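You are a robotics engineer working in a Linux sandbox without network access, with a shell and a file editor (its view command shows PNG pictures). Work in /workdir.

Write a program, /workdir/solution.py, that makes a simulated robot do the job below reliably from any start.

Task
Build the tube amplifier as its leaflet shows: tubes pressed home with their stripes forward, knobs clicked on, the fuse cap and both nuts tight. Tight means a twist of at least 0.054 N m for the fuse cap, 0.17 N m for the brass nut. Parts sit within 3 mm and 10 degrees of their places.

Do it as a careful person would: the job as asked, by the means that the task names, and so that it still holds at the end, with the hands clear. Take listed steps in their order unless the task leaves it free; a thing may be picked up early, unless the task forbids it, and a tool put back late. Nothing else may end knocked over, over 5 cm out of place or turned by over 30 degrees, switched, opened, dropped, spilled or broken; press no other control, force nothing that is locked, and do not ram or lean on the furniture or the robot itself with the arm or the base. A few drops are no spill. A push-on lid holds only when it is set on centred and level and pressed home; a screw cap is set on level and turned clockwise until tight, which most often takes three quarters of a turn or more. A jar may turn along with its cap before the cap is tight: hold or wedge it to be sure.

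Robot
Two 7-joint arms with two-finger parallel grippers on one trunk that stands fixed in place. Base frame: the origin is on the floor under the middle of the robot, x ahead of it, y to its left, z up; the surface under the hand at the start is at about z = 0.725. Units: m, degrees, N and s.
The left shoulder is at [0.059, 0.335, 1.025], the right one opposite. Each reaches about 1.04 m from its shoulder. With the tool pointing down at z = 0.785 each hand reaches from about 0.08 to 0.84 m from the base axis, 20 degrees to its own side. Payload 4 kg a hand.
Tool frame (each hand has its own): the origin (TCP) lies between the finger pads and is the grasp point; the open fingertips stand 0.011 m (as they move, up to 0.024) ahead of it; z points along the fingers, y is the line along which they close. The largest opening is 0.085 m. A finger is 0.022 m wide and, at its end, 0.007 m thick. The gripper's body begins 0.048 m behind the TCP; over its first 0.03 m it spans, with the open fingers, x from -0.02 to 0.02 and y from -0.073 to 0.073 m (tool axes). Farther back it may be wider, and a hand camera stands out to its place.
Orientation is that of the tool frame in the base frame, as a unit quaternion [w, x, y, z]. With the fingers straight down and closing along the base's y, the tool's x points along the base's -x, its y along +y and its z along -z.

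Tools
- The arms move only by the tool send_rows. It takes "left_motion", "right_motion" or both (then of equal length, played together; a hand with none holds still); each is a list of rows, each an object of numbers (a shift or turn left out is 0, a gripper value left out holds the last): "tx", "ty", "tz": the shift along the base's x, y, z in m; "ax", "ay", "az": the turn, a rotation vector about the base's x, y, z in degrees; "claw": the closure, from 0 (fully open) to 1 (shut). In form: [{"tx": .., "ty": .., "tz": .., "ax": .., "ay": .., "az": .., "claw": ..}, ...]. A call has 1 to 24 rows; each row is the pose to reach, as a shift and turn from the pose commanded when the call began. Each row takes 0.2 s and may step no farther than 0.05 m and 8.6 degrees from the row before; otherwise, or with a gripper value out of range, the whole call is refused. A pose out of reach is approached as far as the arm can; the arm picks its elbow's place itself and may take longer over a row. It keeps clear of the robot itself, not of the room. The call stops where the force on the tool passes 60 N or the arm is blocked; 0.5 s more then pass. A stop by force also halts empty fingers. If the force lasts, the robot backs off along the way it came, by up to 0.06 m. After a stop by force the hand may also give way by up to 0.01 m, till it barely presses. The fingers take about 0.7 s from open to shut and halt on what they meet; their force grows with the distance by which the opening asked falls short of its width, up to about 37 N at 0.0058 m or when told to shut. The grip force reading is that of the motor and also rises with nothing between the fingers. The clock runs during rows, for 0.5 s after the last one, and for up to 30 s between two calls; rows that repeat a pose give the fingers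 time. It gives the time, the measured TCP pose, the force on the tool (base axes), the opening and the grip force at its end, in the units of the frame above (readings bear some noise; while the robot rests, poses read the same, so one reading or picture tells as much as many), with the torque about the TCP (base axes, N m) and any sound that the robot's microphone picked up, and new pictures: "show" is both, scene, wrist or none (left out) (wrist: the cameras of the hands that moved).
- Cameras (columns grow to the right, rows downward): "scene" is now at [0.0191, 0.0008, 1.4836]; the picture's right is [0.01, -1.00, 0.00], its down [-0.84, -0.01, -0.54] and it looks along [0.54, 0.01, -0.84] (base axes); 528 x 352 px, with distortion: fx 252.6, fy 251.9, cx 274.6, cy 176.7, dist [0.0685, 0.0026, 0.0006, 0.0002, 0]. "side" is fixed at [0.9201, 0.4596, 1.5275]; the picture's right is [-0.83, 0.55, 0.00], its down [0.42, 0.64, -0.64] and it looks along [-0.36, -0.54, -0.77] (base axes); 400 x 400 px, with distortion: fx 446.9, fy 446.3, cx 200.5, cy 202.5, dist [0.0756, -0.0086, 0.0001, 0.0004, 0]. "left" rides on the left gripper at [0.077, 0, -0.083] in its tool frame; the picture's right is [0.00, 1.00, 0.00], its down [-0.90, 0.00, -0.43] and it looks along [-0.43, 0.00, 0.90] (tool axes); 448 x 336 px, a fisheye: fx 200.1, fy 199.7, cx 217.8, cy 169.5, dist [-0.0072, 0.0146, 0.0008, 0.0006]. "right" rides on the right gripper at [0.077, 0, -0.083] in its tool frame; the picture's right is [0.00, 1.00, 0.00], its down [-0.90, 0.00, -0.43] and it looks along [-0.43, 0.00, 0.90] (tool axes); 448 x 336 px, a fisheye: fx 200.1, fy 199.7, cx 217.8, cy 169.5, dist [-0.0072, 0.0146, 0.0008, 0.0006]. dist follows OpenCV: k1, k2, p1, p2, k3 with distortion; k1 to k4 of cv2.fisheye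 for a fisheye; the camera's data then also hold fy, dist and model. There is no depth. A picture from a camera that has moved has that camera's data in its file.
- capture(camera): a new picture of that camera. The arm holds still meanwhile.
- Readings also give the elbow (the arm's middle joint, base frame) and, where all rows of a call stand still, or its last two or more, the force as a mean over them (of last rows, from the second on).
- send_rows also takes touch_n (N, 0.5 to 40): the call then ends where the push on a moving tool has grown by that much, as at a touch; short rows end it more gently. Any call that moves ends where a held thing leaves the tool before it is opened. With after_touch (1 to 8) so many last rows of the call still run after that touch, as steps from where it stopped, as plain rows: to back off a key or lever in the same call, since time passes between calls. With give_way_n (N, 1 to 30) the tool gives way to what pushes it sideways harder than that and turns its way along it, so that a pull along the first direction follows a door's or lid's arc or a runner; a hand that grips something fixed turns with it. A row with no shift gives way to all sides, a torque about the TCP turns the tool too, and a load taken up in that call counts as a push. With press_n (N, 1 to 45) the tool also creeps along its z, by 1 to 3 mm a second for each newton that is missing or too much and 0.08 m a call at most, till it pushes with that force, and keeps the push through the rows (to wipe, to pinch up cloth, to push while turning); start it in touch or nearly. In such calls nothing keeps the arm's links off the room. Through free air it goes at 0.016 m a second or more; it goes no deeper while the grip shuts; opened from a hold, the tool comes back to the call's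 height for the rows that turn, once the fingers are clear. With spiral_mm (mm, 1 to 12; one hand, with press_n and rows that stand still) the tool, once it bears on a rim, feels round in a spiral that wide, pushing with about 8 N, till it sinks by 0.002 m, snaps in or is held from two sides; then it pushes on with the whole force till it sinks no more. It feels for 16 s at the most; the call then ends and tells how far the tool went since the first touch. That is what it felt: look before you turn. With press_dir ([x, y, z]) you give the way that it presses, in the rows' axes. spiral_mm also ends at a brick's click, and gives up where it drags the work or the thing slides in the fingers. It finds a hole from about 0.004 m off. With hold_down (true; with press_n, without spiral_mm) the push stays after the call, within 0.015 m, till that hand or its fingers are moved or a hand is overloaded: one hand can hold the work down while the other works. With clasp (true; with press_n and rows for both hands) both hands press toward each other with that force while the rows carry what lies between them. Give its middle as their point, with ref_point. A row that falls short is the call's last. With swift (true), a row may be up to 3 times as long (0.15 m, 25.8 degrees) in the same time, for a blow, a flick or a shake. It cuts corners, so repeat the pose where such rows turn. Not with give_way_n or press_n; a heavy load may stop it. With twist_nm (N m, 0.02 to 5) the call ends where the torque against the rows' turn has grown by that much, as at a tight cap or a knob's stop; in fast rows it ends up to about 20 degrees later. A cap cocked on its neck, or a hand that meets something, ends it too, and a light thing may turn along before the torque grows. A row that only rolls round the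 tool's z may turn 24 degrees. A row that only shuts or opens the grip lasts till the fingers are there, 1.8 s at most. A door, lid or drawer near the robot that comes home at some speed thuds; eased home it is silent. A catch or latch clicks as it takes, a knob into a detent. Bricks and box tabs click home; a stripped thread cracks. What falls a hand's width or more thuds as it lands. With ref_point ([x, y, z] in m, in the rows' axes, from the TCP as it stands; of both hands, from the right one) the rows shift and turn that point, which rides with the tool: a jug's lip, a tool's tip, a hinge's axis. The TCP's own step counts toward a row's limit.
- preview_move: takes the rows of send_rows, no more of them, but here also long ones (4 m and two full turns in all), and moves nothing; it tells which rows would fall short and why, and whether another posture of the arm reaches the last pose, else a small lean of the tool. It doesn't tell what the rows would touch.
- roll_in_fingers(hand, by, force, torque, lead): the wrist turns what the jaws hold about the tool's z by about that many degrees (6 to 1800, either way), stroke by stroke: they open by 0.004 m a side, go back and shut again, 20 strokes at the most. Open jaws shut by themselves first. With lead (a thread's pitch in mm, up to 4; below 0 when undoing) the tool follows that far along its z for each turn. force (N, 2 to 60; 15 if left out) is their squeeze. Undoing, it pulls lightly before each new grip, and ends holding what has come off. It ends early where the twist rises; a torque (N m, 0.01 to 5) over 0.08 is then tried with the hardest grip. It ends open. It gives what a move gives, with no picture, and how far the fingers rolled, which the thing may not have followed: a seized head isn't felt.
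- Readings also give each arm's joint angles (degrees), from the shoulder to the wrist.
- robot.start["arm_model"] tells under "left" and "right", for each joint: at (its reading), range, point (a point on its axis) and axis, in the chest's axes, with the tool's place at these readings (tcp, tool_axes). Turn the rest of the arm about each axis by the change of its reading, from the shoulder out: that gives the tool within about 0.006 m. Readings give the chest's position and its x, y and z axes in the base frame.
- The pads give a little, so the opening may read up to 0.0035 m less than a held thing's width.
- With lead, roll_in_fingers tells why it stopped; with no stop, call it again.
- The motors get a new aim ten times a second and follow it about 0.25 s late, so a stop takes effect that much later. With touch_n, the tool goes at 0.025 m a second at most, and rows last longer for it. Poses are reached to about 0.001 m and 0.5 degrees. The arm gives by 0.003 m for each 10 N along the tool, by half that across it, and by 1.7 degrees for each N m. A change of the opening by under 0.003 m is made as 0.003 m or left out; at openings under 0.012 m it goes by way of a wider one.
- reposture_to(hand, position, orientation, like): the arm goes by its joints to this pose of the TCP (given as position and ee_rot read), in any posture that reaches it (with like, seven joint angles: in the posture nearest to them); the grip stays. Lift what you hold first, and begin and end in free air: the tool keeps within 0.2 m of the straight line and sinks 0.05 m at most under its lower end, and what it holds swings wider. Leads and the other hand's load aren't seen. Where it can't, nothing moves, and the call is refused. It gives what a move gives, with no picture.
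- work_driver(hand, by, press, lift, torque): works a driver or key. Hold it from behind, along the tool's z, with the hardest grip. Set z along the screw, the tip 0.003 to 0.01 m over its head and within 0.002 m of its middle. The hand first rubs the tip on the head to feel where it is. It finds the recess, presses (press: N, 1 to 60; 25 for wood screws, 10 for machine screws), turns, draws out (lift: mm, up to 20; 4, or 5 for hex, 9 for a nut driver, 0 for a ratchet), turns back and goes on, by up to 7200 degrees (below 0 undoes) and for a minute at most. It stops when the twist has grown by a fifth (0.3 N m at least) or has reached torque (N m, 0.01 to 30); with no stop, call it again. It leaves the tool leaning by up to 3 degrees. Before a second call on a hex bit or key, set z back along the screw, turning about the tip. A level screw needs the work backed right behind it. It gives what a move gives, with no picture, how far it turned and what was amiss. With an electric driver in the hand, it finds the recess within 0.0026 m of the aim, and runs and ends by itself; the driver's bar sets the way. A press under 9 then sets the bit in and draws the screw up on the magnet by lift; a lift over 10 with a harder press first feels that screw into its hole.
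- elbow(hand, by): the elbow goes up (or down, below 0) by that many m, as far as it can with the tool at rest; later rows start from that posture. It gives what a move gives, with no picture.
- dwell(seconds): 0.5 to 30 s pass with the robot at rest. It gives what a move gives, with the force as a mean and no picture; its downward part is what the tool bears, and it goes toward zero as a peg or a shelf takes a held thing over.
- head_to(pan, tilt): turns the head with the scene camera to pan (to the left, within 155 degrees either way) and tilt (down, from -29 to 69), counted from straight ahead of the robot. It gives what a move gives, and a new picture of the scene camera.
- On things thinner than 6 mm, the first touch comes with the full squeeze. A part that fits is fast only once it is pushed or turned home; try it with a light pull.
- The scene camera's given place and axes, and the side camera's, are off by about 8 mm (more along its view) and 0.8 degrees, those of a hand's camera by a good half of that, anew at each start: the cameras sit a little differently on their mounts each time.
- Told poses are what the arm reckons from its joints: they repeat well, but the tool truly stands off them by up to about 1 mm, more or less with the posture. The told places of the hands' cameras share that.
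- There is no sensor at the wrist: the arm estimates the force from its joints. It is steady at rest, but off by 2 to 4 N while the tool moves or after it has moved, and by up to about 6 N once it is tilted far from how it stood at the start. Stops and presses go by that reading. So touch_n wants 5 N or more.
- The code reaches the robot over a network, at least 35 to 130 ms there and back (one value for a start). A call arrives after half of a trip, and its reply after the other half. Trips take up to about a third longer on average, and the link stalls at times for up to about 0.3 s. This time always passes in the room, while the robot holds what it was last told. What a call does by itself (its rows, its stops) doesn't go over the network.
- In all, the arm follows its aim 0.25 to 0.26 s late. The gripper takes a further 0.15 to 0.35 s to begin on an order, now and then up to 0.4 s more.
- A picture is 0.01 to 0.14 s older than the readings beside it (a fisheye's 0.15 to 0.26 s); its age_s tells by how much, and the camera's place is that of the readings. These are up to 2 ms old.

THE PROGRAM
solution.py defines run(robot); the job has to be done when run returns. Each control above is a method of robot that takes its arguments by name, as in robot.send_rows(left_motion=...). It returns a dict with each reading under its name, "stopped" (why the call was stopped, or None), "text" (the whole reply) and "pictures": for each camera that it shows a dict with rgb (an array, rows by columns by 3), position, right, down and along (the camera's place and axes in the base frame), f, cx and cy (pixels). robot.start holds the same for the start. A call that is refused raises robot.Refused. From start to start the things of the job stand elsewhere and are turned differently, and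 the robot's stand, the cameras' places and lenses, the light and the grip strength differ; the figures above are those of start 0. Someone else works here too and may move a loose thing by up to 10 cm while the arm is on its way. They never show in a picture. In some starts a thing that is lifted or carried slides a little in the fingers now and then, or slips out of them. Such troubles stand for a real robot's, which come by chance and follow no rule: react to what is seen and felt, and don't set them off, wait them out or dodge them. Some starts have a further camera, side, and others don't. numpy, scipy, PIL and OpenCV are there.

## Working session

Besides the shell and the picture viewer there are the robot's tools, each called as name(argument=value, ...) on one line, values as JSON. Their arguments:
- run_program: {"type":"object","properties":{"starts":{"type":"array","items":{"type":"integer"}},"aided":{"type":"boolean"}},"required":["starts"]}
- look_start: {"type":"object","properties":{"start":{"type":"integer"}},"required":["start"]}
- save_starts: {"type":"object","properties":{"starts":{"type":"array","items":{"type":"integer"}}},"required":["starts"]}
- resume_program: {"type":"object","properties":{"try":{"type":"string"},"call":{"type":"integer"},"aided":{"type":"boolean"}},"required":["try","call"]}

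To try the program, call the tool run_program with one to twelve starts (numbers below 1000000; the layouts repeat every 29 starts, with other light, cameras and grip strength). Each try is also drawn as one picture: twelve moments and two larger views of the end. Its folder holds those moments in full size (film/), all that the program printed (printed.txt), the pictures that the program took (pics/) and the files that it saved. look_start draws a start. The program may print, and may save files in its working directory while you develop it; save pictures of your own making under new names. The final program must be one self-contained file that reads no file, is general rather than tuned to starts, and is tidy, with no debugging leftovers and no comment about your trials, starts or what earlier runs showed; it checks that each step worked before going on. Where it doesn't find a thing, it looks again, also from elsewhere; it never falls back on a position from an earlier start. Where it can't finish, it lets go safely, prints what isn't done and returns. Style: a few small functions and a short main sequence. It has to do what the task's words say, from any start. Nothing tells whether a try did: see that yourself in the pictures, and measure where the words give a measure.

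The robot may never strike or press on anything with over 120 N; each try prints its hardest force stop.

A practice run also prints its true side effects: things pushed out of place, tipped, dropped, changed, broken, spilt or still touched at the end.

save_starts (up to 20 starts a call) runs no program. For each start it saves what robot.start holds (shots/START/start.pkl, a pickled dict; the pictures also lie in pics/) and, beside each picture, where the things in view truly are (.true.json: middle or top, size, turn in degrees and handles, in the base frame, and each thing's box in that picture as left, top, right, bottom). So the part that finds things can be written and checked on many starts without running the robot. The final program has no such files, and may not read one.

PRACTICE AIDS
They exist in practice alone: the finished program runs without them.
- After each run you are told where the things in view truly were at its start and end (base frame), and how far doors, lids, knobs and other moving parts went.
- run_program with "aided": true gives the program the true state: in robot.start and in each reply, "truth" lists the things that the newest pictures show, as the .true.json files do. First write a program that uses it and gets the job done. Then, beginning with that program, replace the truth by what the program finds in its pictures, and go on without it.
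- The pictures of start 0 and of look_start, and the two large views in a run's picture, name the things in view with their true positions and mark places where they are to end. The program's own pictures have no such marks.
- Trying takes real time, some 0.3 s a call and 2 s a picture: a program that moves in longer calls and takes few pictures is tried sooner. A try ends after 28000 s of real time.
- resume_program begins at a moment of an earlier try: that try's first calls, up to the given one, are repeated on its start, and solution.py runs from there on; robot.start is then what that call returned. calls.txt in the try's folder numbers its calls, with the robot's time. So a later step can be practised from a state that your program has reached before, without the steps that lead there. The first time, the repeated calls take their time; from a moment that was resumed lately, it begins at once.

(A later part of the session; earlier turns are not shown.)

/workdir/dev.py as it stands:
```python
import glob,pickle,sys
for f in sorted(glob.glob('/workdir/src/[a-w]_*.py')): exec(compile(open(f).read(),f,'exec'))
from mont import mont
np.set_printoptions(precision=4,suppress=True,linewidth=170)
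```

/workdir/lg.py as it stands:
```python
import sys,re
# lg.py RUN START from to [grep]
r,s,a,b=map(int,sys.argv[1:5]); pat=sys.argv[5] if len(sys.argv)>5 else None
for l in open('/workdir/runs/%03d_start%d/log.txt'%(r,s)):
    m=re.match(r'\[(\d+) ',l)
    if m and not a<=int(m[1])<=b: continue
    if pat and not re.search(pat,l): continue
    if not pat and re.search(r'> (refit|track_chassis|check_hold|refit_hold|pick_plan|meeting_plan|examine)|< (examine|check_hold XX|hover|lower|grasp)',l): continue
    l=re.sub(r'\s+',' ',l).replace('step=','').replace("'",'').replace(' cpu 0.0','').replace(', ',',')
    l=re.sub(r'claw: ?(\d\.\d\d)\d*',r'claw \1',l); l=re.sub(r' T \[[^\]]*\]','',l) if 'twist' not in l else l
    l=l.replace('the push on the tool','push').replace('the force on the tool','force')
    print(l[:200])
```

run_program(starts=[227,211,213,203,241,252], aided=true)

```text
start 227: the program ran to its end; ended at 2194 s after 1161 calls; force stops 0; side effects: none; picture: runs/031_start227/film.png
truly, at the start (base frame, m): amplifier chassis middle [0.562, -0.098, 0.778], turned -91.0 degrees; transformer cover middle [0.473, 0.165, 0.75], turned -132.0 degrees; guard plate middle [0.702, -0.1, 0.749], turned -91.0 degrees; spacer middle [0.659, -0.38, 0.742], turned -140.0 degrees; spacer middle [0.454, -0.336, 0.742], turned 157.0 degrees; large tube middle [0.725, 0.203, 0.747], turned -5.0 degrees; large tube middle [0.714, 0.079, 0.787], turned -91.0 degrees; small tube middle [0.554, 0.144, 0.75], turned 91.0 degrees; small tube middle [0.58, 0.086, 0.75], turned 171.0 degrees; brass nut middle [0.666, -0.286, 0.741], turned 156.0 degrees; brass nut middle [0.623, -0.343, 0.741], turned -18.0 degrees; amplifier knob middle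 [0.57, -0.344, 0.743], turned -47.0 degrees; amplifier knob middle [0.453, -0.121, 0.738], turned -98.0 degrees; amplifier knob middle [0.619, -0.287, 0.743], turned 153.0 degrees; fuse cap middle [0.673, -0.334, 0.745], turned -135.0 degrees; orange t-shirt middle [0.629, 0.333, 0.752], its own corners (two of the hem, then the upper outer ends) [[0.613, 0.264, 0.726], [0.518, 0.399, 0.732], [0.655, 0.41, 0.727], [0.642, 0.331, 0.726]], the middle of its top edge [0.656, 0.395, 0.731], 20% lying open
truly, at the end (base frame, m): amplifier chassis middle [0.562, -0.097, 0.778], turned -91.0 degrees; transformer cover middle [0.612, -0.069, 0.791], turned -91.0 degrees; guard plate middle [0.556, -0.097, 0.807], turned -91.0 degrees; spacer middle [0.558, 0.02, 0.788], turned -141.0 degrees; spacer middle [0.555, -0.214, 0.788], turned -45.0 degrees; large tube middle [0.558, -0.033, 0.821], turned -90.0 degrees; large tube middle [0.556, -0.161, 0.821], turned -92.0 degrees; small tube middle [0.557, -0.075, 0.811], turned -91.0 degrees; small tube middle [0.556, -0.119, 0.811], turned -91.0 degrees; brass nut middle [0.558, 0.02, 0.816], turned 67.0 degrees; brass nut middle [0.555, -0.214, 0.816], turned -138.0 degrees; amplifier knob middle [0.509, -0.157, 0.782], turned -136.0 degrees; amplifier knob middle [0.511, -0.037, 0.782], turned 96.0 degrees; amplifier knob middle [0.51, -0.097, 0.782], turned 33.0 degrees; fuse cap middle [0.611, -0.173, 0.797], turned -131.0 degrees; orange t-shirt middle [0.629, 0.333, 0.752], its own corners (two of the hem, then the upper outer ends) [[0.613, 0.264, 0.726], [0.518, 0.399, 0.732], [0.655, 0.41, 0.727], [0.642, 0.331, 0.726]], the middle of its top edge [0.656, 0.395, 0.731], 20% lying open
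The amplifier is built.
t 2194 calls 1161 real 3145 cpu 377 rss 299

start 211: the program ran to its end; ended at 2296 s after 1183 calls; force stops 0; side effects: none; picture: runs/031_start211/film.png
truly, at the start (base frame, m): amplifier chassis middle [0.497, -0.118, 0.776], turned 2.0 degrees; transformer cover middle [0.487, 0.143, 0.755], turned -131.0 degrees; guard plate middle [0.703, -0.048, 0.749], turned -90.0 degrees; spacer middle [0.735, -0.33, 0.742], turned 38.0 degrees; spacer middle [0.757, -0.185, 0.742], turned 173.0 degrees; large tube middle [0.495, 0.042, 0.754], turned 77.0 degrees; large tube middle [0.539, 0.28, 0.744], turned -69.0 degrees; small tube middle [0.567, 0.068, 0.75], turned -118.0 degrees; small tube middle [0.677, 0.247, 0.74], turned 58.0 degrees; brass nut middle [0.583, -0.228, 0.741], turned -13.0 degrees; brass nut middle [0.622, -0.285, 0.741], turned 73.0 degrees; amplifier knob middle [0.5, -0.264, 0.743], turned 145.0 degrees; amplifier knob middle [0.488, -0.341, 0.737], turned -171.0 degrees; amplifier knob middle [0.663, -0.278, 0.743], turned -174.0 degrees; fuse cap middle [0.77, -0.271, 0.735], turned -87.0 degrees; green work mat middle [0.608, -0.048, 0.738], turned -90.0 degrees
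truly, at the end (base frame, m): amplifier chassis middle [0.495, -0.117, 0.776], turned 1.0 degrees; transformer cover middle [0.465, -0.067, 0.788], turned 1.0 degrees; guard plate middle [0.494, -0.121, 0.805], turned 1.0 degrees; spacer middle [0.378, -0.124, 0.783], turned -122.0 degrees; spacer middle [0.612, -0.12, 0.788], turned -42.0 degrees; large tube middle [0.558, -0.121, 0.82], turned 0.0 degrees; large tube middle [0.43, -0.123, 0.817], turned 0.0 degrees; small tube middle [0.473, -0.122, 0.808], turned 1.0 degrees; small tube middle [0.517, -0.121, 0.809], turned 0.0 degrees; brass nut middle [0.611, -0.12, 0.816], turned -139.0 degrees; brass nut middle [0.378, -0.124, 0.811], turned 32.0 degrees; amplifier knob middle [0.436, -0.17, 0.778], turned 107.0 degrees; amplifier knob middle [0.496, -0.169, 0.779], turned 160.0 degrees; amplifier knob middle [0.556, -0.168, 0.781], turned 165.0 degrees; fuse cap middle [0.569, -0.066, 0.796], turned 123.0 degrees; orange t-shirt middle [0.629, 0.383, 0.752], its own corners (two of the hem, then the upper outer ends) [[0.613, 0.314, 0.726], [0.518, 0.449, 0.732], [0.655, 0.46, 0.727], [0.642, 0.381, 0.726]], the middle of its top edge [0.656, 0.445, 0.731], 20% lying open
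The amplifier is built.
t 2296 calls 1183 real 3166 cpu 423 rss 302

start 213: the program ran to its end; ended at 2268 s after 1160 calls; force stops 0; side effects: none; picture: runs/031_start213/film.png
truly, at the start (base frame, m): amplifier chassis middle [0.563, 0.052, 0.778], turned -90.0 degrees; transformer cover middle [0.482, 0.282, 0.755], turned -180.0 degrees; fuse middle [0.713, -0.188, 0.751], turned -90.0 degrees; guard plate middle [0.703, 0.052, 0.749], turned -90.0 degrees; spacer middle [0.594, -0.174, 0.752], turned 22.0 degrees; spacer middle [0.704, -0.161, 0.752], turned 166.0 degrees; large tube middle [0.555, 0.26, 0.754], turned 134.0 degrees; large tube middle [0.713, 0.231, 0.787], turned -90.0 degrees; small tube middle [0.626, 0.354, 0.74], turned 92.0 degrees; small tube middle [0.628, 0.231, 0.776], turned -90.0 degrees; brass nut middle [0.463, -0.223, 0.737], turned 44.0 degrees; brass nut middle [0.755, -0.142, 0.737], turned -154.0 degrees; amplifier knob middle [0.55, -0.112, 0.743], turned -94.0 degrees; amplifier knob middle [0.532, -0.194, 0.743], turned 156.0 degrees; amplifier knob middle [0.455, -0.089, 0.738], turned -66.0 degrees; fuse cap middle [0.743, -0.244, 0.735], turned -12.0 degrees
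truly, at the end (base frame, m): amplifier chassis middle [0.563, 0.053, 0.778], turned -90.0 degrees; transformer cover middle [0.614, 0.082, 0.791], turned 89.0 degrees; fuse middle [0.613, -0.023, 0.787], turned 0.0 degrees; guard plate middle [0.559, 0.052, 0.807], turned -90.0 degrees; spacer middle [0.559, 0.17, 0.788], turned 30.0 degrees; spacer middle [0.559, -0.065, 0.788], turned 103.0 degrees; large tube middle [0.558, -0.011, 0.821], turned -90.0 degrees; large tube middle [0.559, 0.117, 0.821], turned -90.0 degrees; small tube middle [0.558, 0.031, 0.811], turned -91.0 degrees; small tube middle [0.559, 0.075, 0.811], turned -90.0 degrees; brass nut middle [0.559, 0.17, 0.816], turned -88.0 degrees; brass nut middle [0.558, -0.064, 0.816], turned -69.0 degrees; amplifier knob middle [0.511, -0.007, 0.782], turned -8.0 degrees; amplifier knob middle [0.511, 0.053, 0.782], turned 30.0 degrees; amplifier knob middle [0.512, 0.113, 0.782], turned -73.0 degrees; fuse cap middle [0.613, -0.023, 0.797], turned 31.0 degrees
The amplifier is built.
t 2268 calls 1160 real 3144 cpu 402 rss 302

start 203: the program ran to its end; ended at 2353 s after 1185 calls; force stops 0; side effects: none; picture: runs/031_start203/film.png
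truly, at the start (base frame, m): amplifier chassis middle [0.614, -0.002, 0.778], turned -90.0 degrees; transformer cover middle [0.55, 0.203, 0.755], turned 84.0 degrees; fuse middle [0.762, -0.243, 0.751], turned -90.0 degrees; guard plate middle [0.754, -0.003, 0.749], turned -90.0 degrees; spacer middle [0.565, -0.245, 0.752], turned 119.0 degrees; spacer middle [0.52, -0.214, 0.752], turned -91.0 degrees; large tube middle [0.766, 0.24, 0.787], turned -90.0 degrees; large tube middle [0.765, 0.176, 0.787], turned -90.0 degrees; small tube middle [0.623, 0.24, 0.752], turned 172.0 degrees; small tube middle [0.62, 0.177, 0.752], turned 177.0 degrees; brass nut middle [0.721, -0.22, 0.741], turned -43.0 degrees; brass nut middle [0.804, -0.262, 0.737], turned 131.0 degrees; amplifier knob middle [0.595, -0.186, 0.743], turned -125.0 degrees; amplifier knob middle [0.508, -0.089, 0.739], turned 14.0 degrees; amplifier knob middle [0.71, -0.264, 0.743], turned -21.0 degrees; fuse cap middle [0.613, -0.254, 0.745], turned 76.0 degrees
truly, at the end (base frame, m): amplifier chassis middle [0.615, -0.001, 0.778], turned -91.0 degrees; transformer cover middle [0.666, 0.028, 0.791], turned 89.0 degrees; fuse middle [0.664, -0.076, 0.787], turned -151.0 degrees; guard plate middle [0.61, -0.001, 0.807], turned -90.0 degrees; spacer middle [0.611, 0.116, 0.788], turned 70.0 degrees; spacer middle [0.609, -0.117, 0.788], turned -166.0 degrees; large tube middle [0.61, -0.065, 0.821], turned -91.0 degrees; large tube middle [0.611, 0.063, 0.821], turned -91.0 degrees; small tube middle [0.61, -0.023, 0.811], turned -90.0 degrees; small tube middle [0.61, 0.021, 0.811], turned -90.0 degrees; brass nut middle [0.611, 0.116, 0.816], turned -13.0 degrees; brass nut middle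 [0.609, -0.118, 0.816], turned -148.0 degrees; amplifier knob middle [0.563, -0.061, 0.782], turned 112.0 degrees; amplifier knob middle [0.564, 0.059, 0.782], turned -48.0 degrees; amplifier knob middle [0.563, -0.001, 0.782], turned 55.0 degrees; fuse cap middle [0.664, -0.076, 0.797], turned -113.0 degrees
The amplifier is built.
t 2353 calls 1185 real 3379 cpu 429 rss 303

start 241: the program ran to its end; ended at 2259 s after 1205 calls; force stops 21, the hardest at 76 N; side effects: amp knob1 is still touched; amp guard is still touched; amp nut0 is still touched; picture: runs/031_start241/film.png
truly, at the start (base frame, m): amplifier chassis middle [0.479, -0.062, 0.775], turned -160.0 degrees; transformer cover middle [0.488, 0.115, 0.755], turned -8.0 degrees; guard plate middle [0.703, -0.042, 0.749], turned -89.0 degrees; spacer middle [0.621, -0.279, 0.752], turned -108.0 degrees; spacer middle [0.514, -0.274, 0.752], turned -7.0 degrees; large tube middle [0.708, 0.201, 0.787], turned -89.0 degrees; large tube middle [0.71, 0.137, 0.787], turned -89.0 degrees; small tube middle [0.624, 0.199, 0.776], turned -89.0 degrees; small tube middle [0.482, 0.307, 0.74], turned -98.0 degrees; brass nut middle [0.572, -0.309, 0.741], turned -10.0 degrees; brass nut middle [0.67, -0.284, 0.741], turned 0.0 degrees; amplifier knob middle [0.489, -0.212, 0.743], turned -106.0 degrees; amplifier knob middle [0.432, -0.312, 0.733], turned 112.0 degrees; amplifier knob middle [0.65, -0.325, 0.739], turned 67.0 degrees; fuse cap middle [0.714, -0.195, 0.745], turned 99.0 degrees; folded orange t-shirt middle [0.593, -0.491, 0.756], turned -89.0 degrees
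truly, at the end (base frame, m): amplifier chassis middle [0.421, 0.12, 0.773], turned -99.0 degrees; transformer cover middle [0.473, 0.143, 0.791], turned -99.0 degrees; guard plate middle [0.413, 0.122, 0.802], turned -99.0 degrees; spacer middle [0.434, 0.237, 0.783], turned -173.0 degrees; spacer middle [0.396, 0.006, 0.783], turned -38.0 degrees; large tube middle [0.402, 0.059, 0.816], turned -99.0 degrees; large tube middle [0.423, 0.185, 0.816], turned -101.0 degrees; small tube middle [0.417, 0.143, 0.805], turned -100.0 degrees; small tube middle [0.41, 0.1, 0.805], turned -98.0 degrees; brass nut middle [0.432, 0.237, 0.811], turned -115.0 degrees; brass nut middle [0.394, 0.006, 0.811], turned -127.0 degrees; amplifier knob middle [0.488, -0.211, 0.743], turned -106.0 degrees; amplifier knob middle [0.425, 0.212, 0.817], turned -1.0 degrees; amplifier knob middle [0.648, -0.324, 0.738], turned 72.0 degrees; fuse cap middle [0.456, 0.039, 0.797], turned 74.0 degrees; orange t-shirt middle [0.629, 0.383, 0.752], its own corners (two of the hem, then the upper outer ends) [[0.613, 0.314, 0.726], [0.518, 0.449, 0.732], [0.655, 0.46, 0.727], [0.642, 0.381, 0.726]], the middle of its top edge [0.656, 0.445, 0.731], 20% lying open
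the left hand did not get to [0.418 0.234 0.775]
Not done: left knob, middle knob, right knob
t 2259 calls 1205 real 3324 cpu 357 rss 302

start 252: the program ran to its end; ended at 2622 s after 1324 calls; force stops 0; side effects: none; picture: runs/031_start252/film.png
truly, at the start (base frame, m): amplifier chassis middle [0.505, -0.008, 0.774], turned -25.0 degrees; transformer cover middle [0.54, 0.199, 0.755], turned -86.0 degrees; guard plate middle [0.753, 0.002, 0.749], turned -90.0 degrees; spacer middle [0.675, -0.238, 0.752], turned -140.0 degrees; spacer middle [0.75, -0.158, 0.752], turned -145.0 degrees; large tube middle [0.847, 0.253, 0.743], turned -43.0 degrees; large tube middle [0.629, 0.207, 0.753], turned -145.0 degrees; small tube middle [0.719, 0.324, 0.74], turned 79.0 degrees; small tube middle [0.62, 0.304, 0.74], turned 84.0 degrees; brass nut middle [0.759, -0.203, 0.741], turned -145.0 degrees; brass nut middle [0.615, -0.236, 0.741], turned -53.0 degrees; amplifier knob middle [0.503, -0.236, 0.733], turned 2.0 degrees; amplifier knob middle [0.693, -0.091, 0.743], turned -54.0 degrees; amplifier knob middle [0.545, -0.282, 0.737], turned 130.0 degrees; fuse cap middle [0.722, -0.282, 0.735], turned -169.0 degrees; green work mat middle [0.658, 0.002, 0.738], turned -90.0 degrees
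truly, at the end (base frame, m): amplifier chassis middle [0.504, -0.008, 0.774], turned -24.0 degrees; transformer cover middle [0.497, 0.05, 0.787], turned 156.0 degrees; guard plate middle [0.499, -0.013, 0.804], turned 156.0 degrees; spacer middle [0.607, -0.061, 0.789], turned 36.0 degrees; spacer middle [0.394, 0.035, 0.779], turned -68.0 degrees; large tube middle [0.441, 0.014, 0.814], turned -24.0 degrees; large tube middle [0.558, -0.039, 0.82], turned -31.0 degrees; small tube middle [0.48, -0.004, 0.806], turned -28.0 degrees; small tube middle [0.52, -0.022, 0.808], turned -24.0 degrees; brass nut middle [0.393, 0.036, 0.807], turned -172.0 degrees; brass nut middle [0.606, -0.061, 0.817], turned -77.0 degrees; amplifier knob middle [0.482, -0.056, 0.777], turned 66.0 degrees; amplifier knob middle [0.427, -0.031, 0.774], turned 3.0 degrees; amplifier knob middle [0.537, -0.08, 0.78], turned 76.0 degrees; fuse cap middle [0.591, 0.006, 0.798], turned 146.0 degrees; folded orange t-shirt middle [0.643, -0.441, 0.756], turned -89.0 degrees
The amplifier is built.
t 2622 calls 1324 real 3670 cpu 468 rss 302
```

```bash
cd /workdir; grep PRINT runs/031_start*/log.txt | cut -c1-170; grep -n "chassis err" runs/031_start241/log.txt | cut -c1-200 | head -40
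```

```text
runs/031_start203/log.txt:[498 974s]  PRINT left large tube: the left large tube does not go on to its place
runs/031_start203/log.txt:[1185 2353s] PRINT The amplifier is built.
runs/031_start211/log.txt:[421 836s]  PRINT right small tube: the right small tube has shifted in the fingers
runs/031_start211/log.txt:[1183 2296s] PRINT The amplifier is built.
runs/031_start213/log.txt:[1160 2268s] PRINT The amplifier is built.
runs/031_start227/log.txt:[464 905s]  PRINT right small tube: the right small tube has shifted in the fingers
runs/031_start227/log.txt:[618 1181s]  PRINT right large tube: the right large tube has shifted in the fingers
runs/031_start227/log.txt:[1161 2194s] PRINT The amplifier is built.
runs/031_start241/log.txt:[111 224s]  PRINT cover: the left hand did not get to [ 0.523 -0.098  0.859]
runs/031_start241/log.txt:[144 287s]  PRINT cover: the cover slipped out of the fingers
runs/031_start241/log.txt:[192 396s]  PRINT cover: the cover is no longer where it was
runs/031_start241/log.txt:[504 948s]  PRINT right small tube: the right small tube has shifted in the fingers
runs/031_start241/log.txt:[596 1120s]  PRINT left large tube: the left large tube has shifted in the fingers
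runs/031_start241/log.txt:[683 1278s]  PRINT right large tube: the right large tube has shifted in the fingers
runs/031_start241/log.txt:[1144 2162s]  PRINT left knob: the left hand did not get to [0.418 0.234 0.775]
runs/031_start241/log.txt:[1147 2167s]  PRINT left knob: the left hand did not get to [0.418 0.234 0.775]
runs/031_start241/log.txt:[1150 2172s]  PRINT left knob: the left hand did not get to [0.418 0.234 0.775]
runs/031_start241/log.txt:[1153 2176s]  PRINT left knob: the left hand did not get to [0.418 0.234 0.775]
runs/031_start241/log.txt:[1156 2181s]  PRINT left knob: the left hand did not get to [0.418 0.234 0.775]
runs/031_start241/log.txt:[1159 2186s]  PRINT left knob: the left hand did not get to [0.418 0.234 0.775]
runs/031_start241/log.txt:[1162 2191s]  PRINT left knob: the left hand did not get to [0.418 0.234 0.775]
runs/031_start241/log.txt:[1165 2196s]  PRINT left knob: the left hand did not get to [0.418 0.234 0.775]
runs/031_start241/log.txt:[1168 2201s]  PRINT left knob: the left hand did not get to [0.418 0.234 0.775]
runs/031_start241/log.txt:[1171 2205s]  PRINT left knob: the left hand did not get to [0.418 0.234 0.775]
runs/031_start241/log.txt:[1175 2212s]  PRINT left knob: the left hand did not get to [0.418 0.234 0.775]
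runs/031_start241/log.txt:[1178 2216s]  PRINT left knob: the left hand did not get to [0.418 0.234 0.775]
runs/031_start241/log.txt:[1181 2221s]  PRINT left knob: the left hand did not get to [0.418 0.234 0.775]
runs/031_start241/log.txt:[1184 2226s]  PRINT left knob: the left hand did not get to [0.418 0.234 0.775]
runs/031_start241/log.txt:[1187 2231s]  PRINT left knob: the left hand did not get to [0.418 0.234 0.775]
runs/031_start241/log.txt:[1190 2235s]  PRINT left knob: the left hand did not get to [0.418 0.234 0.775]
runs/031_start241/log.txt:[1193 2240s]  PRINT left knob: the left hand did not get to [0.418 0.234 0.775]
runs/031_start241/log.txt:[1196 2245s]  PRINT left knob: the left hand did not get to [0.418 0.234 0.775]
runs/031_start241/log.txt:[1199 2250s]  PRINT left knob: the left hand did not get to [0.418 0.234 0.775]
runs/031_start241/log.txt:[1202 2255s]  PRINT left knob: the left hand did not get to [0.418 0.234 0.775]
runs/031_start241/log.txt:[1205 2259s] PRINT the left hand did not get to [0.418 0.234 0.775]
runs/031_start241/log.txt:[1205 2259s] PRINT Not done: left knob, middle knob, right knob
runs/031_start252/log.txt:[1324 2622s] PRINT The amplifier is built.
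3:[9 17s]  < overview  cpu 2.3 chassis err [6.7, -10.7, 3.1] yaw -160.0/-160.0 tilt 0.0/2
10:[53 97s] < calibrate (v12 v15 v21 v24 v28 v32 v35 v41) cpu 12.9 ('chassis err [-0.2, 0.2, 0.3] yaw -160.1/-160.0 tilt 1.8/2', [array([ 0.0023,  0.0006, -0.0032,  0.0024,  0.0004, -0.002 ]), array([
107:[226 460s]    < track_chassis True cpu 0.2 ('chassis err [-0.3, -0.1, 0.3] yaw -160.2/-160.0 tilt 1.8/2', ['<hold cover top lean -10 at [1.2, 0.0, 20.3]> err [0.4, -0.1, -2.6] tilt 2/1 yaw 20/-160
132:[260 526s]    < track_chassis True cpu 0.2 ('chassis err [-0.2, 0.7, 0.5] yaw -160.1/-160.0 tilt 1.8/2', ['<hold fuse top lean 0 at [-0.1, 0.0, 32.8]> err [-0.5, 0.1, -0.3] tilt 2/3 yaw 35/-54.0']
156:[290 581s]    < track_chassis True cpu 0.2 ('chassis err [-0.5, 0.6, 0.5] yaw -160.1/-160.0 tilt 1.8/2', ['<hold fuse cap top lean 0 at [-0.5, 0.0, 19.4]> err [0.2, -0.1, 0.5] tilt 2/1 yaw 65/27.0
213:[434 826s]    < track_chassis True cpu 0.3 ('chassis err [-0.6, -0.0, 0.5] yaw -160.7/-161.0 tilt 1.9/2', ['<hold small tube top lean -0 at [-0.9, 0.0, 33.2]> err [0.2, 0.1, -0.1] tilt 2/2 yaw -16
247:[503 947s]    < track_chassis True cpu 0.4 ('chassis err [-1.3, 0.1, 0.4] yaw -160.8/-161.0 tilt 1.9/2', ['<hold small tube top lean -0 at [0.3, 0.0, 31.6]> err [0.3, 0.8, 0.7] tilt 2/2 yaw -161/-
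262:[537 1005s]    < track_chassis True cpu 0.3 ('chassis err [-1.1, 0.4, 0.3] yaw -160.8/-161.0 tilt 1.8/2', ['<hold small tube top lean -3 at [-1.0, 0.0, 32.5]> err [0.3, -0.1, -0.2] tilt 2/3 yaw -1
291:[595 1118s]    < track_chassis True cpu 0.3 ('chassis err [-0.0, -0.5, 0.3] yaw -160.7/-161.0 tilt 1.9/2', ['<hold large tube top lean 1 at [0.4, 0.0, 25.3]> err [0.0, 0.7, -0.0] tilt 2/2 yaw -161
306:[627 1175s]    < track_chassis True cpu 0.3 ('chassis err [-0.2, -0.4, 0.4] yaw -160.8/-161.0 tilt 1.9/2', ['<hold large tube top lean 0 at [-0.1, 0.0, 25.9]> err [0.1, 0.1, -1.2] tilt 2/2 yaw -16
335:[682 1277s]    < track_chassis True cpu 0.3 ('chassis err [-0.7, -0.5, 0.3] yaw -160.9/-161.0 tilt 1.9/2', ['<hold large tube top lean -1 at [-1.8, 0.0, 26.2]> err [0.8, 0.5, -0.6] tilt 2/2 yaw -1
350:[714 1340s]    < track_chassis True cpu 0.3 ('chassis err [-0.9, -0.8, 0.3] yaw -161.0/-161.0 tilt 1.9/2', ['<hold large tube top lean -2 at [1.7, 0.0, 28.3]> err [0.1, 0.2, -1.4] tilt 2/2 yaw -16
373:[744 1399s]    < track_chassis True cpu 0.3 ('chassis err [-1.5, -0.2, 0.3] yaw -160.7/-161.0 tilt 1.9/2', ['<hold spacer top lean 0 at [0.2, 0.0, 25.3]> err [-0.2, -0.3, 4.5] tilt 2/4 yaw 4/124.0
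398:[775 1463s]    < track_chassis True cpu 0.3 ('chassis err [-0.3, -0.1, 0.2] yaw -160.9/-161.0 tilt 1.9/2', ['<hold spacer top lean 0 at [-0.1, 0.0, 25.1]> err [1.4, 0.9, -0.7] tilt 2/4 yaw 79/-114
423:[807 1522s]    < track_chassis True cpu 0.3 ('chassis err [-0.5, 0.1, 0.3] yaw -160.7/-161.0 tilt 1.9/2', ['<hold guard plate top lean 0 at [27.4, 0.0, 13.9]> err [-0.1, 0.9, -0.5] tilt 2/2 yaw 19
447:[839 1587s]    < track_chassis True cpu 0.2 ('chassis err [-0.6, -0.2, 0.3] yaw -160.8/-161.0 tilt 1.9/2', ['<hold nut top lean 0 at [-0.2, 0.0, 22.4]> err [-0.1, 0.4, -0.7] tilt 2/1 yaw 49/-149.0
508:[990 1860s]    < track_chassis True cpu 0.3 ('chassis err [-0.5, 0.0, 0.4] yaw -160.9/-161.0 tilt 1.9/2', ['<hold nut top lean 0 at [0.3, 0.0, 21.4]> err [1.1, -1.0, 0.3] tilt 2/6 yaw 4/-174.0'])
```

View /workdir/runs/031_start241/film.png

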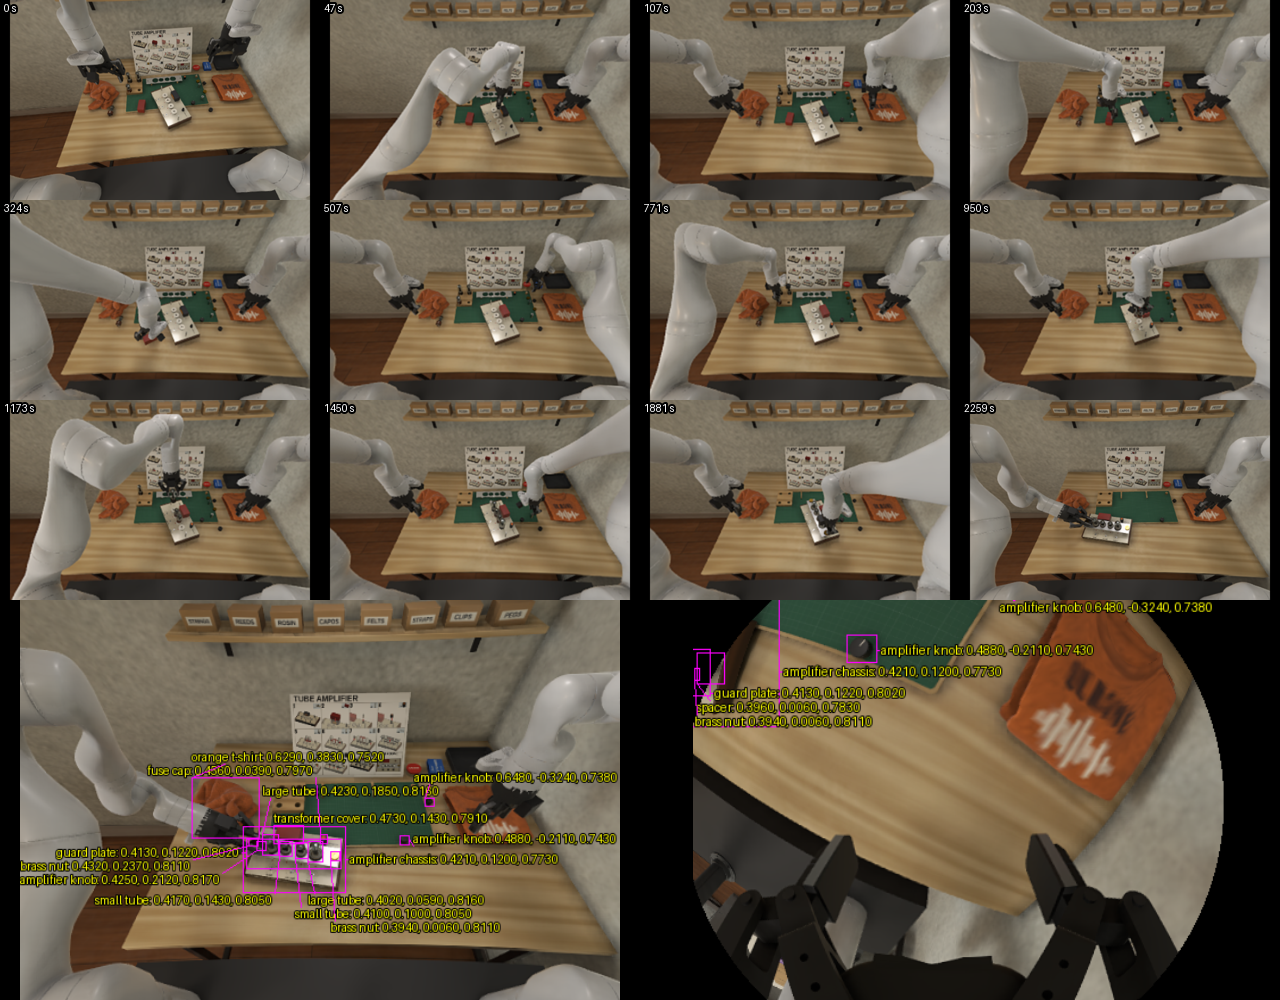

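```bash
cd /workdir && python lg.py 031 241 1060 1147 | cut -c1-230 | tail -70
```

```text
[1061 1987s] . r {twist_nm: 0.25} [360.9,-92.9,832.1] F [1.2,0.1,2.2] T [-0.3,0.45,0.25] w 0.0221 
[1065 1994s] . r {twist_nm: 0.25} [360.6,-92.4,832.2] F [1.3,1.7,2.6] T [-0.22,0.26,0.26] w 0.0221 
[1069 2002s] . r {twist_nm: 0.25} [360.6,-92.5,832.1] F [0.8,0.5,1.1] T [-0.25,0.23,0.23] w 0.0221 
[1073 2010s] . r {twist_nm: 0.25} [360.1,-92.3,831.4] F [1.4,-0.4,1.6] T [-0.15,0.43,0.12] w 0.0221 
[1077 2017s] . r {twist_nm: 0.25} [360.4,-92.6,831.8] F [1.8,0.7,0.6] T [-0.19,0.14,0.18] w 0.0221 row 6 (right hand): the torque grew by the amount asked; the commanded pose is now the mea 
[1081 2024s] . r {twist_nm: 0.25} [359.9,-92.2,830.2] F [0.9,-0.3,4.2] T [-0.16,0.38,0.42] w 0.0221 
[1085 2032s] . r {twist_nm: 0.25} [359.6,-92.0,830.3] F [0.4,0.3,2.0] T [-0.12,0.02,0.08] w 0.0221 
[1089 2040s] . r {twist_nm: 0.25} [360.1,-92.1,830.4] F [0.9,0.0,1.9] T [-0.2,0.15,0.39] w 0.0221 
[1093 2047s] . r {twist_nm: 0.25} [360.2,-91.9,830.8] F [2.5,-1.2,2.0] T [-0.02,0.17,0.21] w 0.0221 
[1097 2054s] . r {twist_nm: 0.25} [359.8,-91.5,829.9] F [-0.1,-2.2,3.4] T [0.08,0.39,0.4] w 0.0221 
[1101 2061s] . r {twist_nm: 0.25} [359.9,-91.7,829.7] F [1.0,0.7,0.6] T [-0.14,0.2,0.27] w 0.0221 
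[1105 2069s] . r {twist_nm: 0.25} [359.9,-91.8,829.1] F [2.1,-0.8,0.3] T [0.01,0.27,0.14] w 0.0221 
[1109 2077s] . r {twist_nm: 0.25} [359.4,-91.4,829.5] F [2.5,0.9,0.3] T [-0.23,0.44,0.41] w 0.0228 row 9 (right hand): the torque grew by the amount asked; the commanded pose is now the mea 
[1113 2082s] . r {twist_nm: 0.25} [359.6,-91.8,829.3] F [1.8,-1.0,0.8] T [-0.09,0.33,0.28] w 0.024 row 2 (right hand): the torque grew by the amount asked; the commanded pose is now the mea 
[1116 2085s] < screw True cpu 1.5 
[1116 2085s] > feel_top right nut 
[1120 2098s] . r {touch_n: 6} [360.7,-93.7,838.0] F [0.3,-0.4,1.8] w 0.0096 row 12 (right hand): force changed by as much as was asked; the commanded 
[1121 2100s] . r {touch_n: 6} [360.9,-94.0,838.0] F [0.0,1.3,3.9] w 0.0091 row 2 (right hand): force changed by as much as was asked; the commanded p 
[1122 2101s] < feel_top -0.002 cpu 0.3 (-1.9 mm,err [1.1,0.6,-26.6] tilt 2/6 yaw -161/-174.0) 
[1122 2101s] < tighten cpu 1.8 
[1122 2101s] < fit True cpu 10.3 
[1122 2101s] > fit left knob 
[1134 2121s] < refit <knob [431.0,-311.8,733.0] tilt 179 m 1.22> cpu 0.9 err [-1.0,0.2,-0.0] tilt 179/180 yaw 120/112.0 
[1134 2121s] < pick_plan (left <hold knob top lean -140 at [0.3,0.0,24.7]> ([0.435,-0.296,0.752] z[-0.16,-0.61,-0.77]) 0.044 True) cpu 15.6 
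[1134 2121s] > grasp left <knob [431.0,-311.8,733.0] tilt 179 m 1.22> <hold knob top lean -140 at [0.3,0.0,24.7]> ([0.435,-0.296,0.752] z[-0.16,-0.61,-0.77]) 0.044 left knob 
[1139 2150s] . l {touch_n: 6} [434.8,-296.6,751.0] F [1.0,0.2,-0.5] w 0.0437 
[1141 2152s] > put_down left 
[1143 2161s] . l {} (foot,[-37.0,-280.4,51.5]) F [-0.5,2.1,4.2] w 0.0233 row 9 (left hand): force passed its limit at 75 N (the readings are from a 
[1144 2162s] ! put_down Trouble(the left hand did not get to [0.418 0.234 0.775]) 
[1144 2162s] PRINT left knob: the left hand did not get to [0.418 0.234 0.775] 
[1144 2162s] > recover (small tube large tube) 
[1145 2164s] > put_down left 
[1146 2166s] . l {} (foot,[-39.5,-278.1,51.0]) F [2.1,-0.1,0.7] w 0.0235 row 5 (left hand): force passed its limit at 76 N (the readings are from a 
[1147 2167s] ! put_down Trouble(the left hand did not get to [0.418 0.234 0.775]) 
[1147 2167s] ! recover Trouble(the left hand did not get to [0.418 0.234 0.775]) 
[1147 2167s] PRINT left knob: the left hand did not get to [0.418 0.234 0.775] 
[1147 2167s] > recover (small tube large tube) 
```

```bash
cd /workdir && python lg.py 031 241 95 200 | cut -c1-230 | tail -70; sed -n 1,60p ev.py
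```

```text
[102 207s] < refit <cover [488.7,114.8,753.4] tilt 1 m 1.09> cpu 1.4 err [0.7,-0.2,-1.6] tilt 1/0 yaw 173/-8.0 
[102 207s] < pick_plan (left <hold cover top lean 0 at [0.0,0.0,20.3]> ([0.488,0.115,0.774] z[0.02,0.01,-1.0]) 0.062 False) cpu 0.7 
[102 207s] > grasp left <cover [488.7,114.8,753.4] tilt 1 m 1.09> <hold cover top lean 0 at [0.0,0.0,20.3]> ([0.488,0.115,0.774] z[0.02,0.01,-1.0]) 0.062 cover 
[107 218s] . l {touch_n: 6} [488.0,114.5,773.8] F [0.9,0.5,-0.9] w 0.0624 
[109 221s] > insert left cover 
[109 221s] > hover left cover 
[110 223s] . l {} (foot,[-74.4,-127.9,82.8]) F [-0.3,2.1,-0.7] w 0.0259 row 5 (left hand): the held thing left the tool; the commanded pose is now the measured on 
[111 224s] ! hover Trouble(the left hand did not get to [ 0.523 -0.098 0.859]) 
[111 224s] ! insert Trouble(the left hand did not get to [ 0.523 -0.098 0.859]) 
[111 224s] PRINT cover: the left hand did not get to [ 0.523 -0.098 0.859] 
[111 224s] > recover (small tube large tube) 
[112 225s] < recover 
[123 244s] < refit <cover [461.8,85.7,759.2] tilt 27 m 0.27> cpu 1.3 err [12.8,-1.3,7.2] tilt 27/10 yaw 164/-34.0 
[123 244s] > spot_parts (v116 v119 v123) (cover) [0.501,0.089,0.775] (0.130 0.130) 3 
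[123 244s] < spot_parts cpu 1.4 
[135 265s] < refit <cover [449.4,86.1,750.5] tilt 10 m 1.06> cpu 1.3 err [0.4,-0.9,-1.5] tilt 10/10 yaw 146/-34.0 
[135 265s] < pick_plan (right <hold cover top lean 0 at [0.0,0.0,20.3]> ([0.446,0.086,0.771] z[0.17,-0.01,-0.98]) 0.062 False) cpu 0.5 
[135 265s] > grasp right <cover [449.4,86.1,750.5] tilt 10 m 1.06> <hold cover top lean 0 at [0.0,0.0,20.3]> ([0.446,0.086,0.771] z[0.17,-0.01,-0.98]) 0.062 cover 
[141 281s] . r {touch_n: 6} [446.0,85.9,770.9] F [-0.3,-0.5,0.5] w 0.0619 
[143 284s] > insert right cover 
[143 284s] > hover right cover 
[144 287s] . r {} (foot,[-39.6,-46.6,110.7]) F [-0.7,1.2,0.3] w 0.0247 row 11 (right hand): the held thing left the tool; the commanded pose is now the measured thud 
[144 287s] ! hover Trouble(the cover slipped out of the fingers) 
[144 287s] ! insert Trouble(the cover slipped out of the fingers) 
[144 287s] PRINT cover: the cover slipped out of the fingers 
[144 287s] > recover (small tube large tube) 
[144 287s] < recover 
[155 307s] < refit <cover [499.5,-5.9,805.3] tilt 96 m -0.07> cpu 1.3 err [135.5,-112.9,59.3] tilt 96/90 yaw 132/118.0 
[155 307s] > spot_parts (v148 v151 v155) (cover) [0.493,0.001,0.792] (0.130 0.130) 3 
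[155 307s] < spot_parts cpu 1.5 
[165 327s] < refit <cover [363.7,106.5,743.8] tilt 88 m 1.00> cpu 1.4 err [-0.3,-0.5,-2.2] tilt 88/90 yaw -62/118.0 
[165 327s] < pick_plan (left <hold cover long lean 40 at [0.0,0.0,6.8]> ([0.359,0.104,0.748] z[0.66,0.34,-0.67]) 0.085 True) cpu 16.9 
[165 327s] > grasp left <cover [363.7,106.5,743.8] tilt 88 m 1.00> <hold cover long lean 40 at [0.0,0.0,6.8]> ([0.359,0.104,0.748] z[0.66,0.34,-0.67]) 0.085 cover 
[169 352s] . l {touch_n: 6} [358.9,104.7,748.3] F [0.4,1.9,-1.9] w 0.0852 
[171 355s] > put_down left 
[174 365s] . l {touch_n: 6} (foot,[1.2,-184.5,-38.7]) F [2.0,1.9,-3.6] w 0.0739 row 9 (left hand): force changed by as much as was asked; the commanded po 
[176 368s] < put_down cpu 0.8 
[176 368s] > recover (small tube large tube) 
[177 369s] < recover 
[187 384s] < refit <cover [417.6,117.9,742.9] tilt 6 m 0.98> cpu 1.4 err [0.6,0.9,-2.1] tilt 6/0 yaw 130/130.0 
[187 384s] < pick_plan (right <hold cover top lean 0 at [0.0,0.0,20.3]> ([0.416,0.117,0.763] z[0.08,0.07,-0.99]) 0.062 False) cpu 0.5 
[187 384s] > grasp right <cover [417.6,117.9,742.9] tilt 6 m 0.98> <hold cover top lean 0 at [0.0,0.0,20.3]> ([0.416,0.117,0.763] z[0.08,0.07,-0.99]) 0.062 cover 
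[192 396s] ! grasp Trouble(the cover is no longer where it was) 
[192 396s] PRINT cover: the cover is no longer where it was 
[192 396s] > recover () 
[193 398s] < recover 
import os; os.environ['OMP_NUM_THREADS']='1'
exec(open('/workdir/dev.py').read())
import json,time
from PIL import Image
cv2.setNumThreads(1)
KINDS={k.name:k for k in (COVER,FUSE,CAP,SMALL_TUBE,LARGE_TUBE,SPACER,PLATE,NUT,KNOB)}
NAMES={'cover':'transformer cover','nut':'brass nut','knob':'amplifier knob'}
def mm(v): return np.round(np.asarray(v,float)*1000,1).tolist()
class Stub:
    Refused=Exception
class Run:
    def __init__(s,d,start=None):
        s.dir=d if start is None else '/workdir/runs/%03d_start%d'%(d,start); s.ev=[]; s.name=s.dir.split('/')[-1]
        with open(s.dir+'/events.pkl','rb') as f:
            try:
                while 1: s.ev.append(pickle.load(f))
            except (EOFError,pickle.UnpicklingError): pass
        s.start=s.ev[0]['start']; s.truths={e['n']:e['truth'] for e in s.ev if e['name']=='truth'}; s.cell=None
        s.files=dict(zip([int(l.split()[0]) for l in open(s.dir+'/calls.txt') if l.split()[-1] in('capture','head_to')],sorted(glob.glob(s.dir+'/pics/*.json'),key=lambda f:int(f.split('/')[-1].split('_')[0]))[len(glob.glob(s.dir+'/pics/000*.json')):]))
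    def W(s,cam,w):
        if np.ndim(w)==2 or cam=='scene': return w if np.ndim(w)==2 else [w,w]
        if not hasattr(s,'ws'):
            e=s.events('spot_parts')[0]; n=s.events('calibrate')[-1]['n']; V=[v for v in s.obj(e['args'][1],False) if v.id[0]<=n]; S=e['before']
            s.ws={k:find_whites([v for v in V if v.id[1]==k],S['chassis'],S['mat']) for k in ('left','right')}
        return s.ws[cam]
    def events(s,name): return [e for e in s.ev if e['name']==name]
    def at(s,name,n): return min(s.events(name),key=lambda e:abs(e['n']-n))
    def pic(s,id):
        b=s.files[id[0]][:-5]; assert b.endswith(id[1]); p=json.load(open(b+'.json')); p['rgb']=np.array(Image.open(b+'.png').convert('RGB')); p.setdefault('model',None); return p
    def obj(s,x,study=True):
        if isinstance(x,tuple) and x and isinstance(x[0],str):
            if x[0]=='Hold': return Hold(KINDS[x[1]],*x[2:])
            if x[0]=='Part': return Part(KINDS[x[1]],*x[2:])
            if x[0]=='Kind': return KINDS[x[1]]
            if x[0]=='Seat': return next(q for q in SEATS if q.name==x[1])
            if x[0]=='Arm': return s.cell.arms[x[1]=='right']
            if x[0]=='Cell': return s.cell
            if x[0]=='View':
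                v=View(s.pic(x[1]),x[4]); v.id=x[1]; v.told_at,v.told_axes=x[2],x[3]; v.white,v.balls=x[5],x[6]
                if study and x[5] is not None:
                    w=View(s.pic(x[1]),x[4]); studied(w,s.W(x[1][1],x[5]),x[6]); v.evidence,v.edges,v.clear=w.evidence,w.edges,w.clear
                return v
        if isinstance(x,list): return [s.obj(e,study) for e in x]
        if isinstance(x,dict): return {k:s.obj(v,study) for k,v in x.items()}
        return x
    def state(s,e,when='before',views=False):
        r=Stub(); r.start=s.start; S=e[when]; c=s.cell=Cell(r,SEATS); c.reply=S['reply']
        c.mat,c.chassis,c.parts,c.seats,c.failed_grips=(s.obj(S[k]) for k in('mat','chassis','parts','seats','failed_grips'))
        c.failed_grips=[g if len(g)==2 else (g,np.eye(3)) for g in c.failed_grips]
        c.fitted=[x for q in SEATS if q not in c.seats for x in q.solids()]
        for a,d in zip(c.arms,S['arms']): a.aim,a.hold,a.mount,a.whites=tuple(d['aim']),s.obj(d['hold']),d['mount'],d['white']
        if c.mat:
            g=plane_grid(c.mat[0]+[-0.25,0,TABLE_Z],np.eye(3),0.08,0.28,0.02); c.table=S.get('table') or (g,np.ones(g.shape[:2]))
        c.leaflet=S.get("leaflet") or c.mat
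        c.strayed={KINDS[k] for k in S.get('strayed',())}
        if views: c.views=s.obj(s.events('spot_parts')[0]['args'][1])
        return c
    def truth(s,n): return s.truths[max(k for k in s.truths if k<=n)]
    def true_of(s,p,n):
        c=[t for t in s.truth(n) if t['name']==NAMES.get(p.kind.name,p.kind.name)]
```

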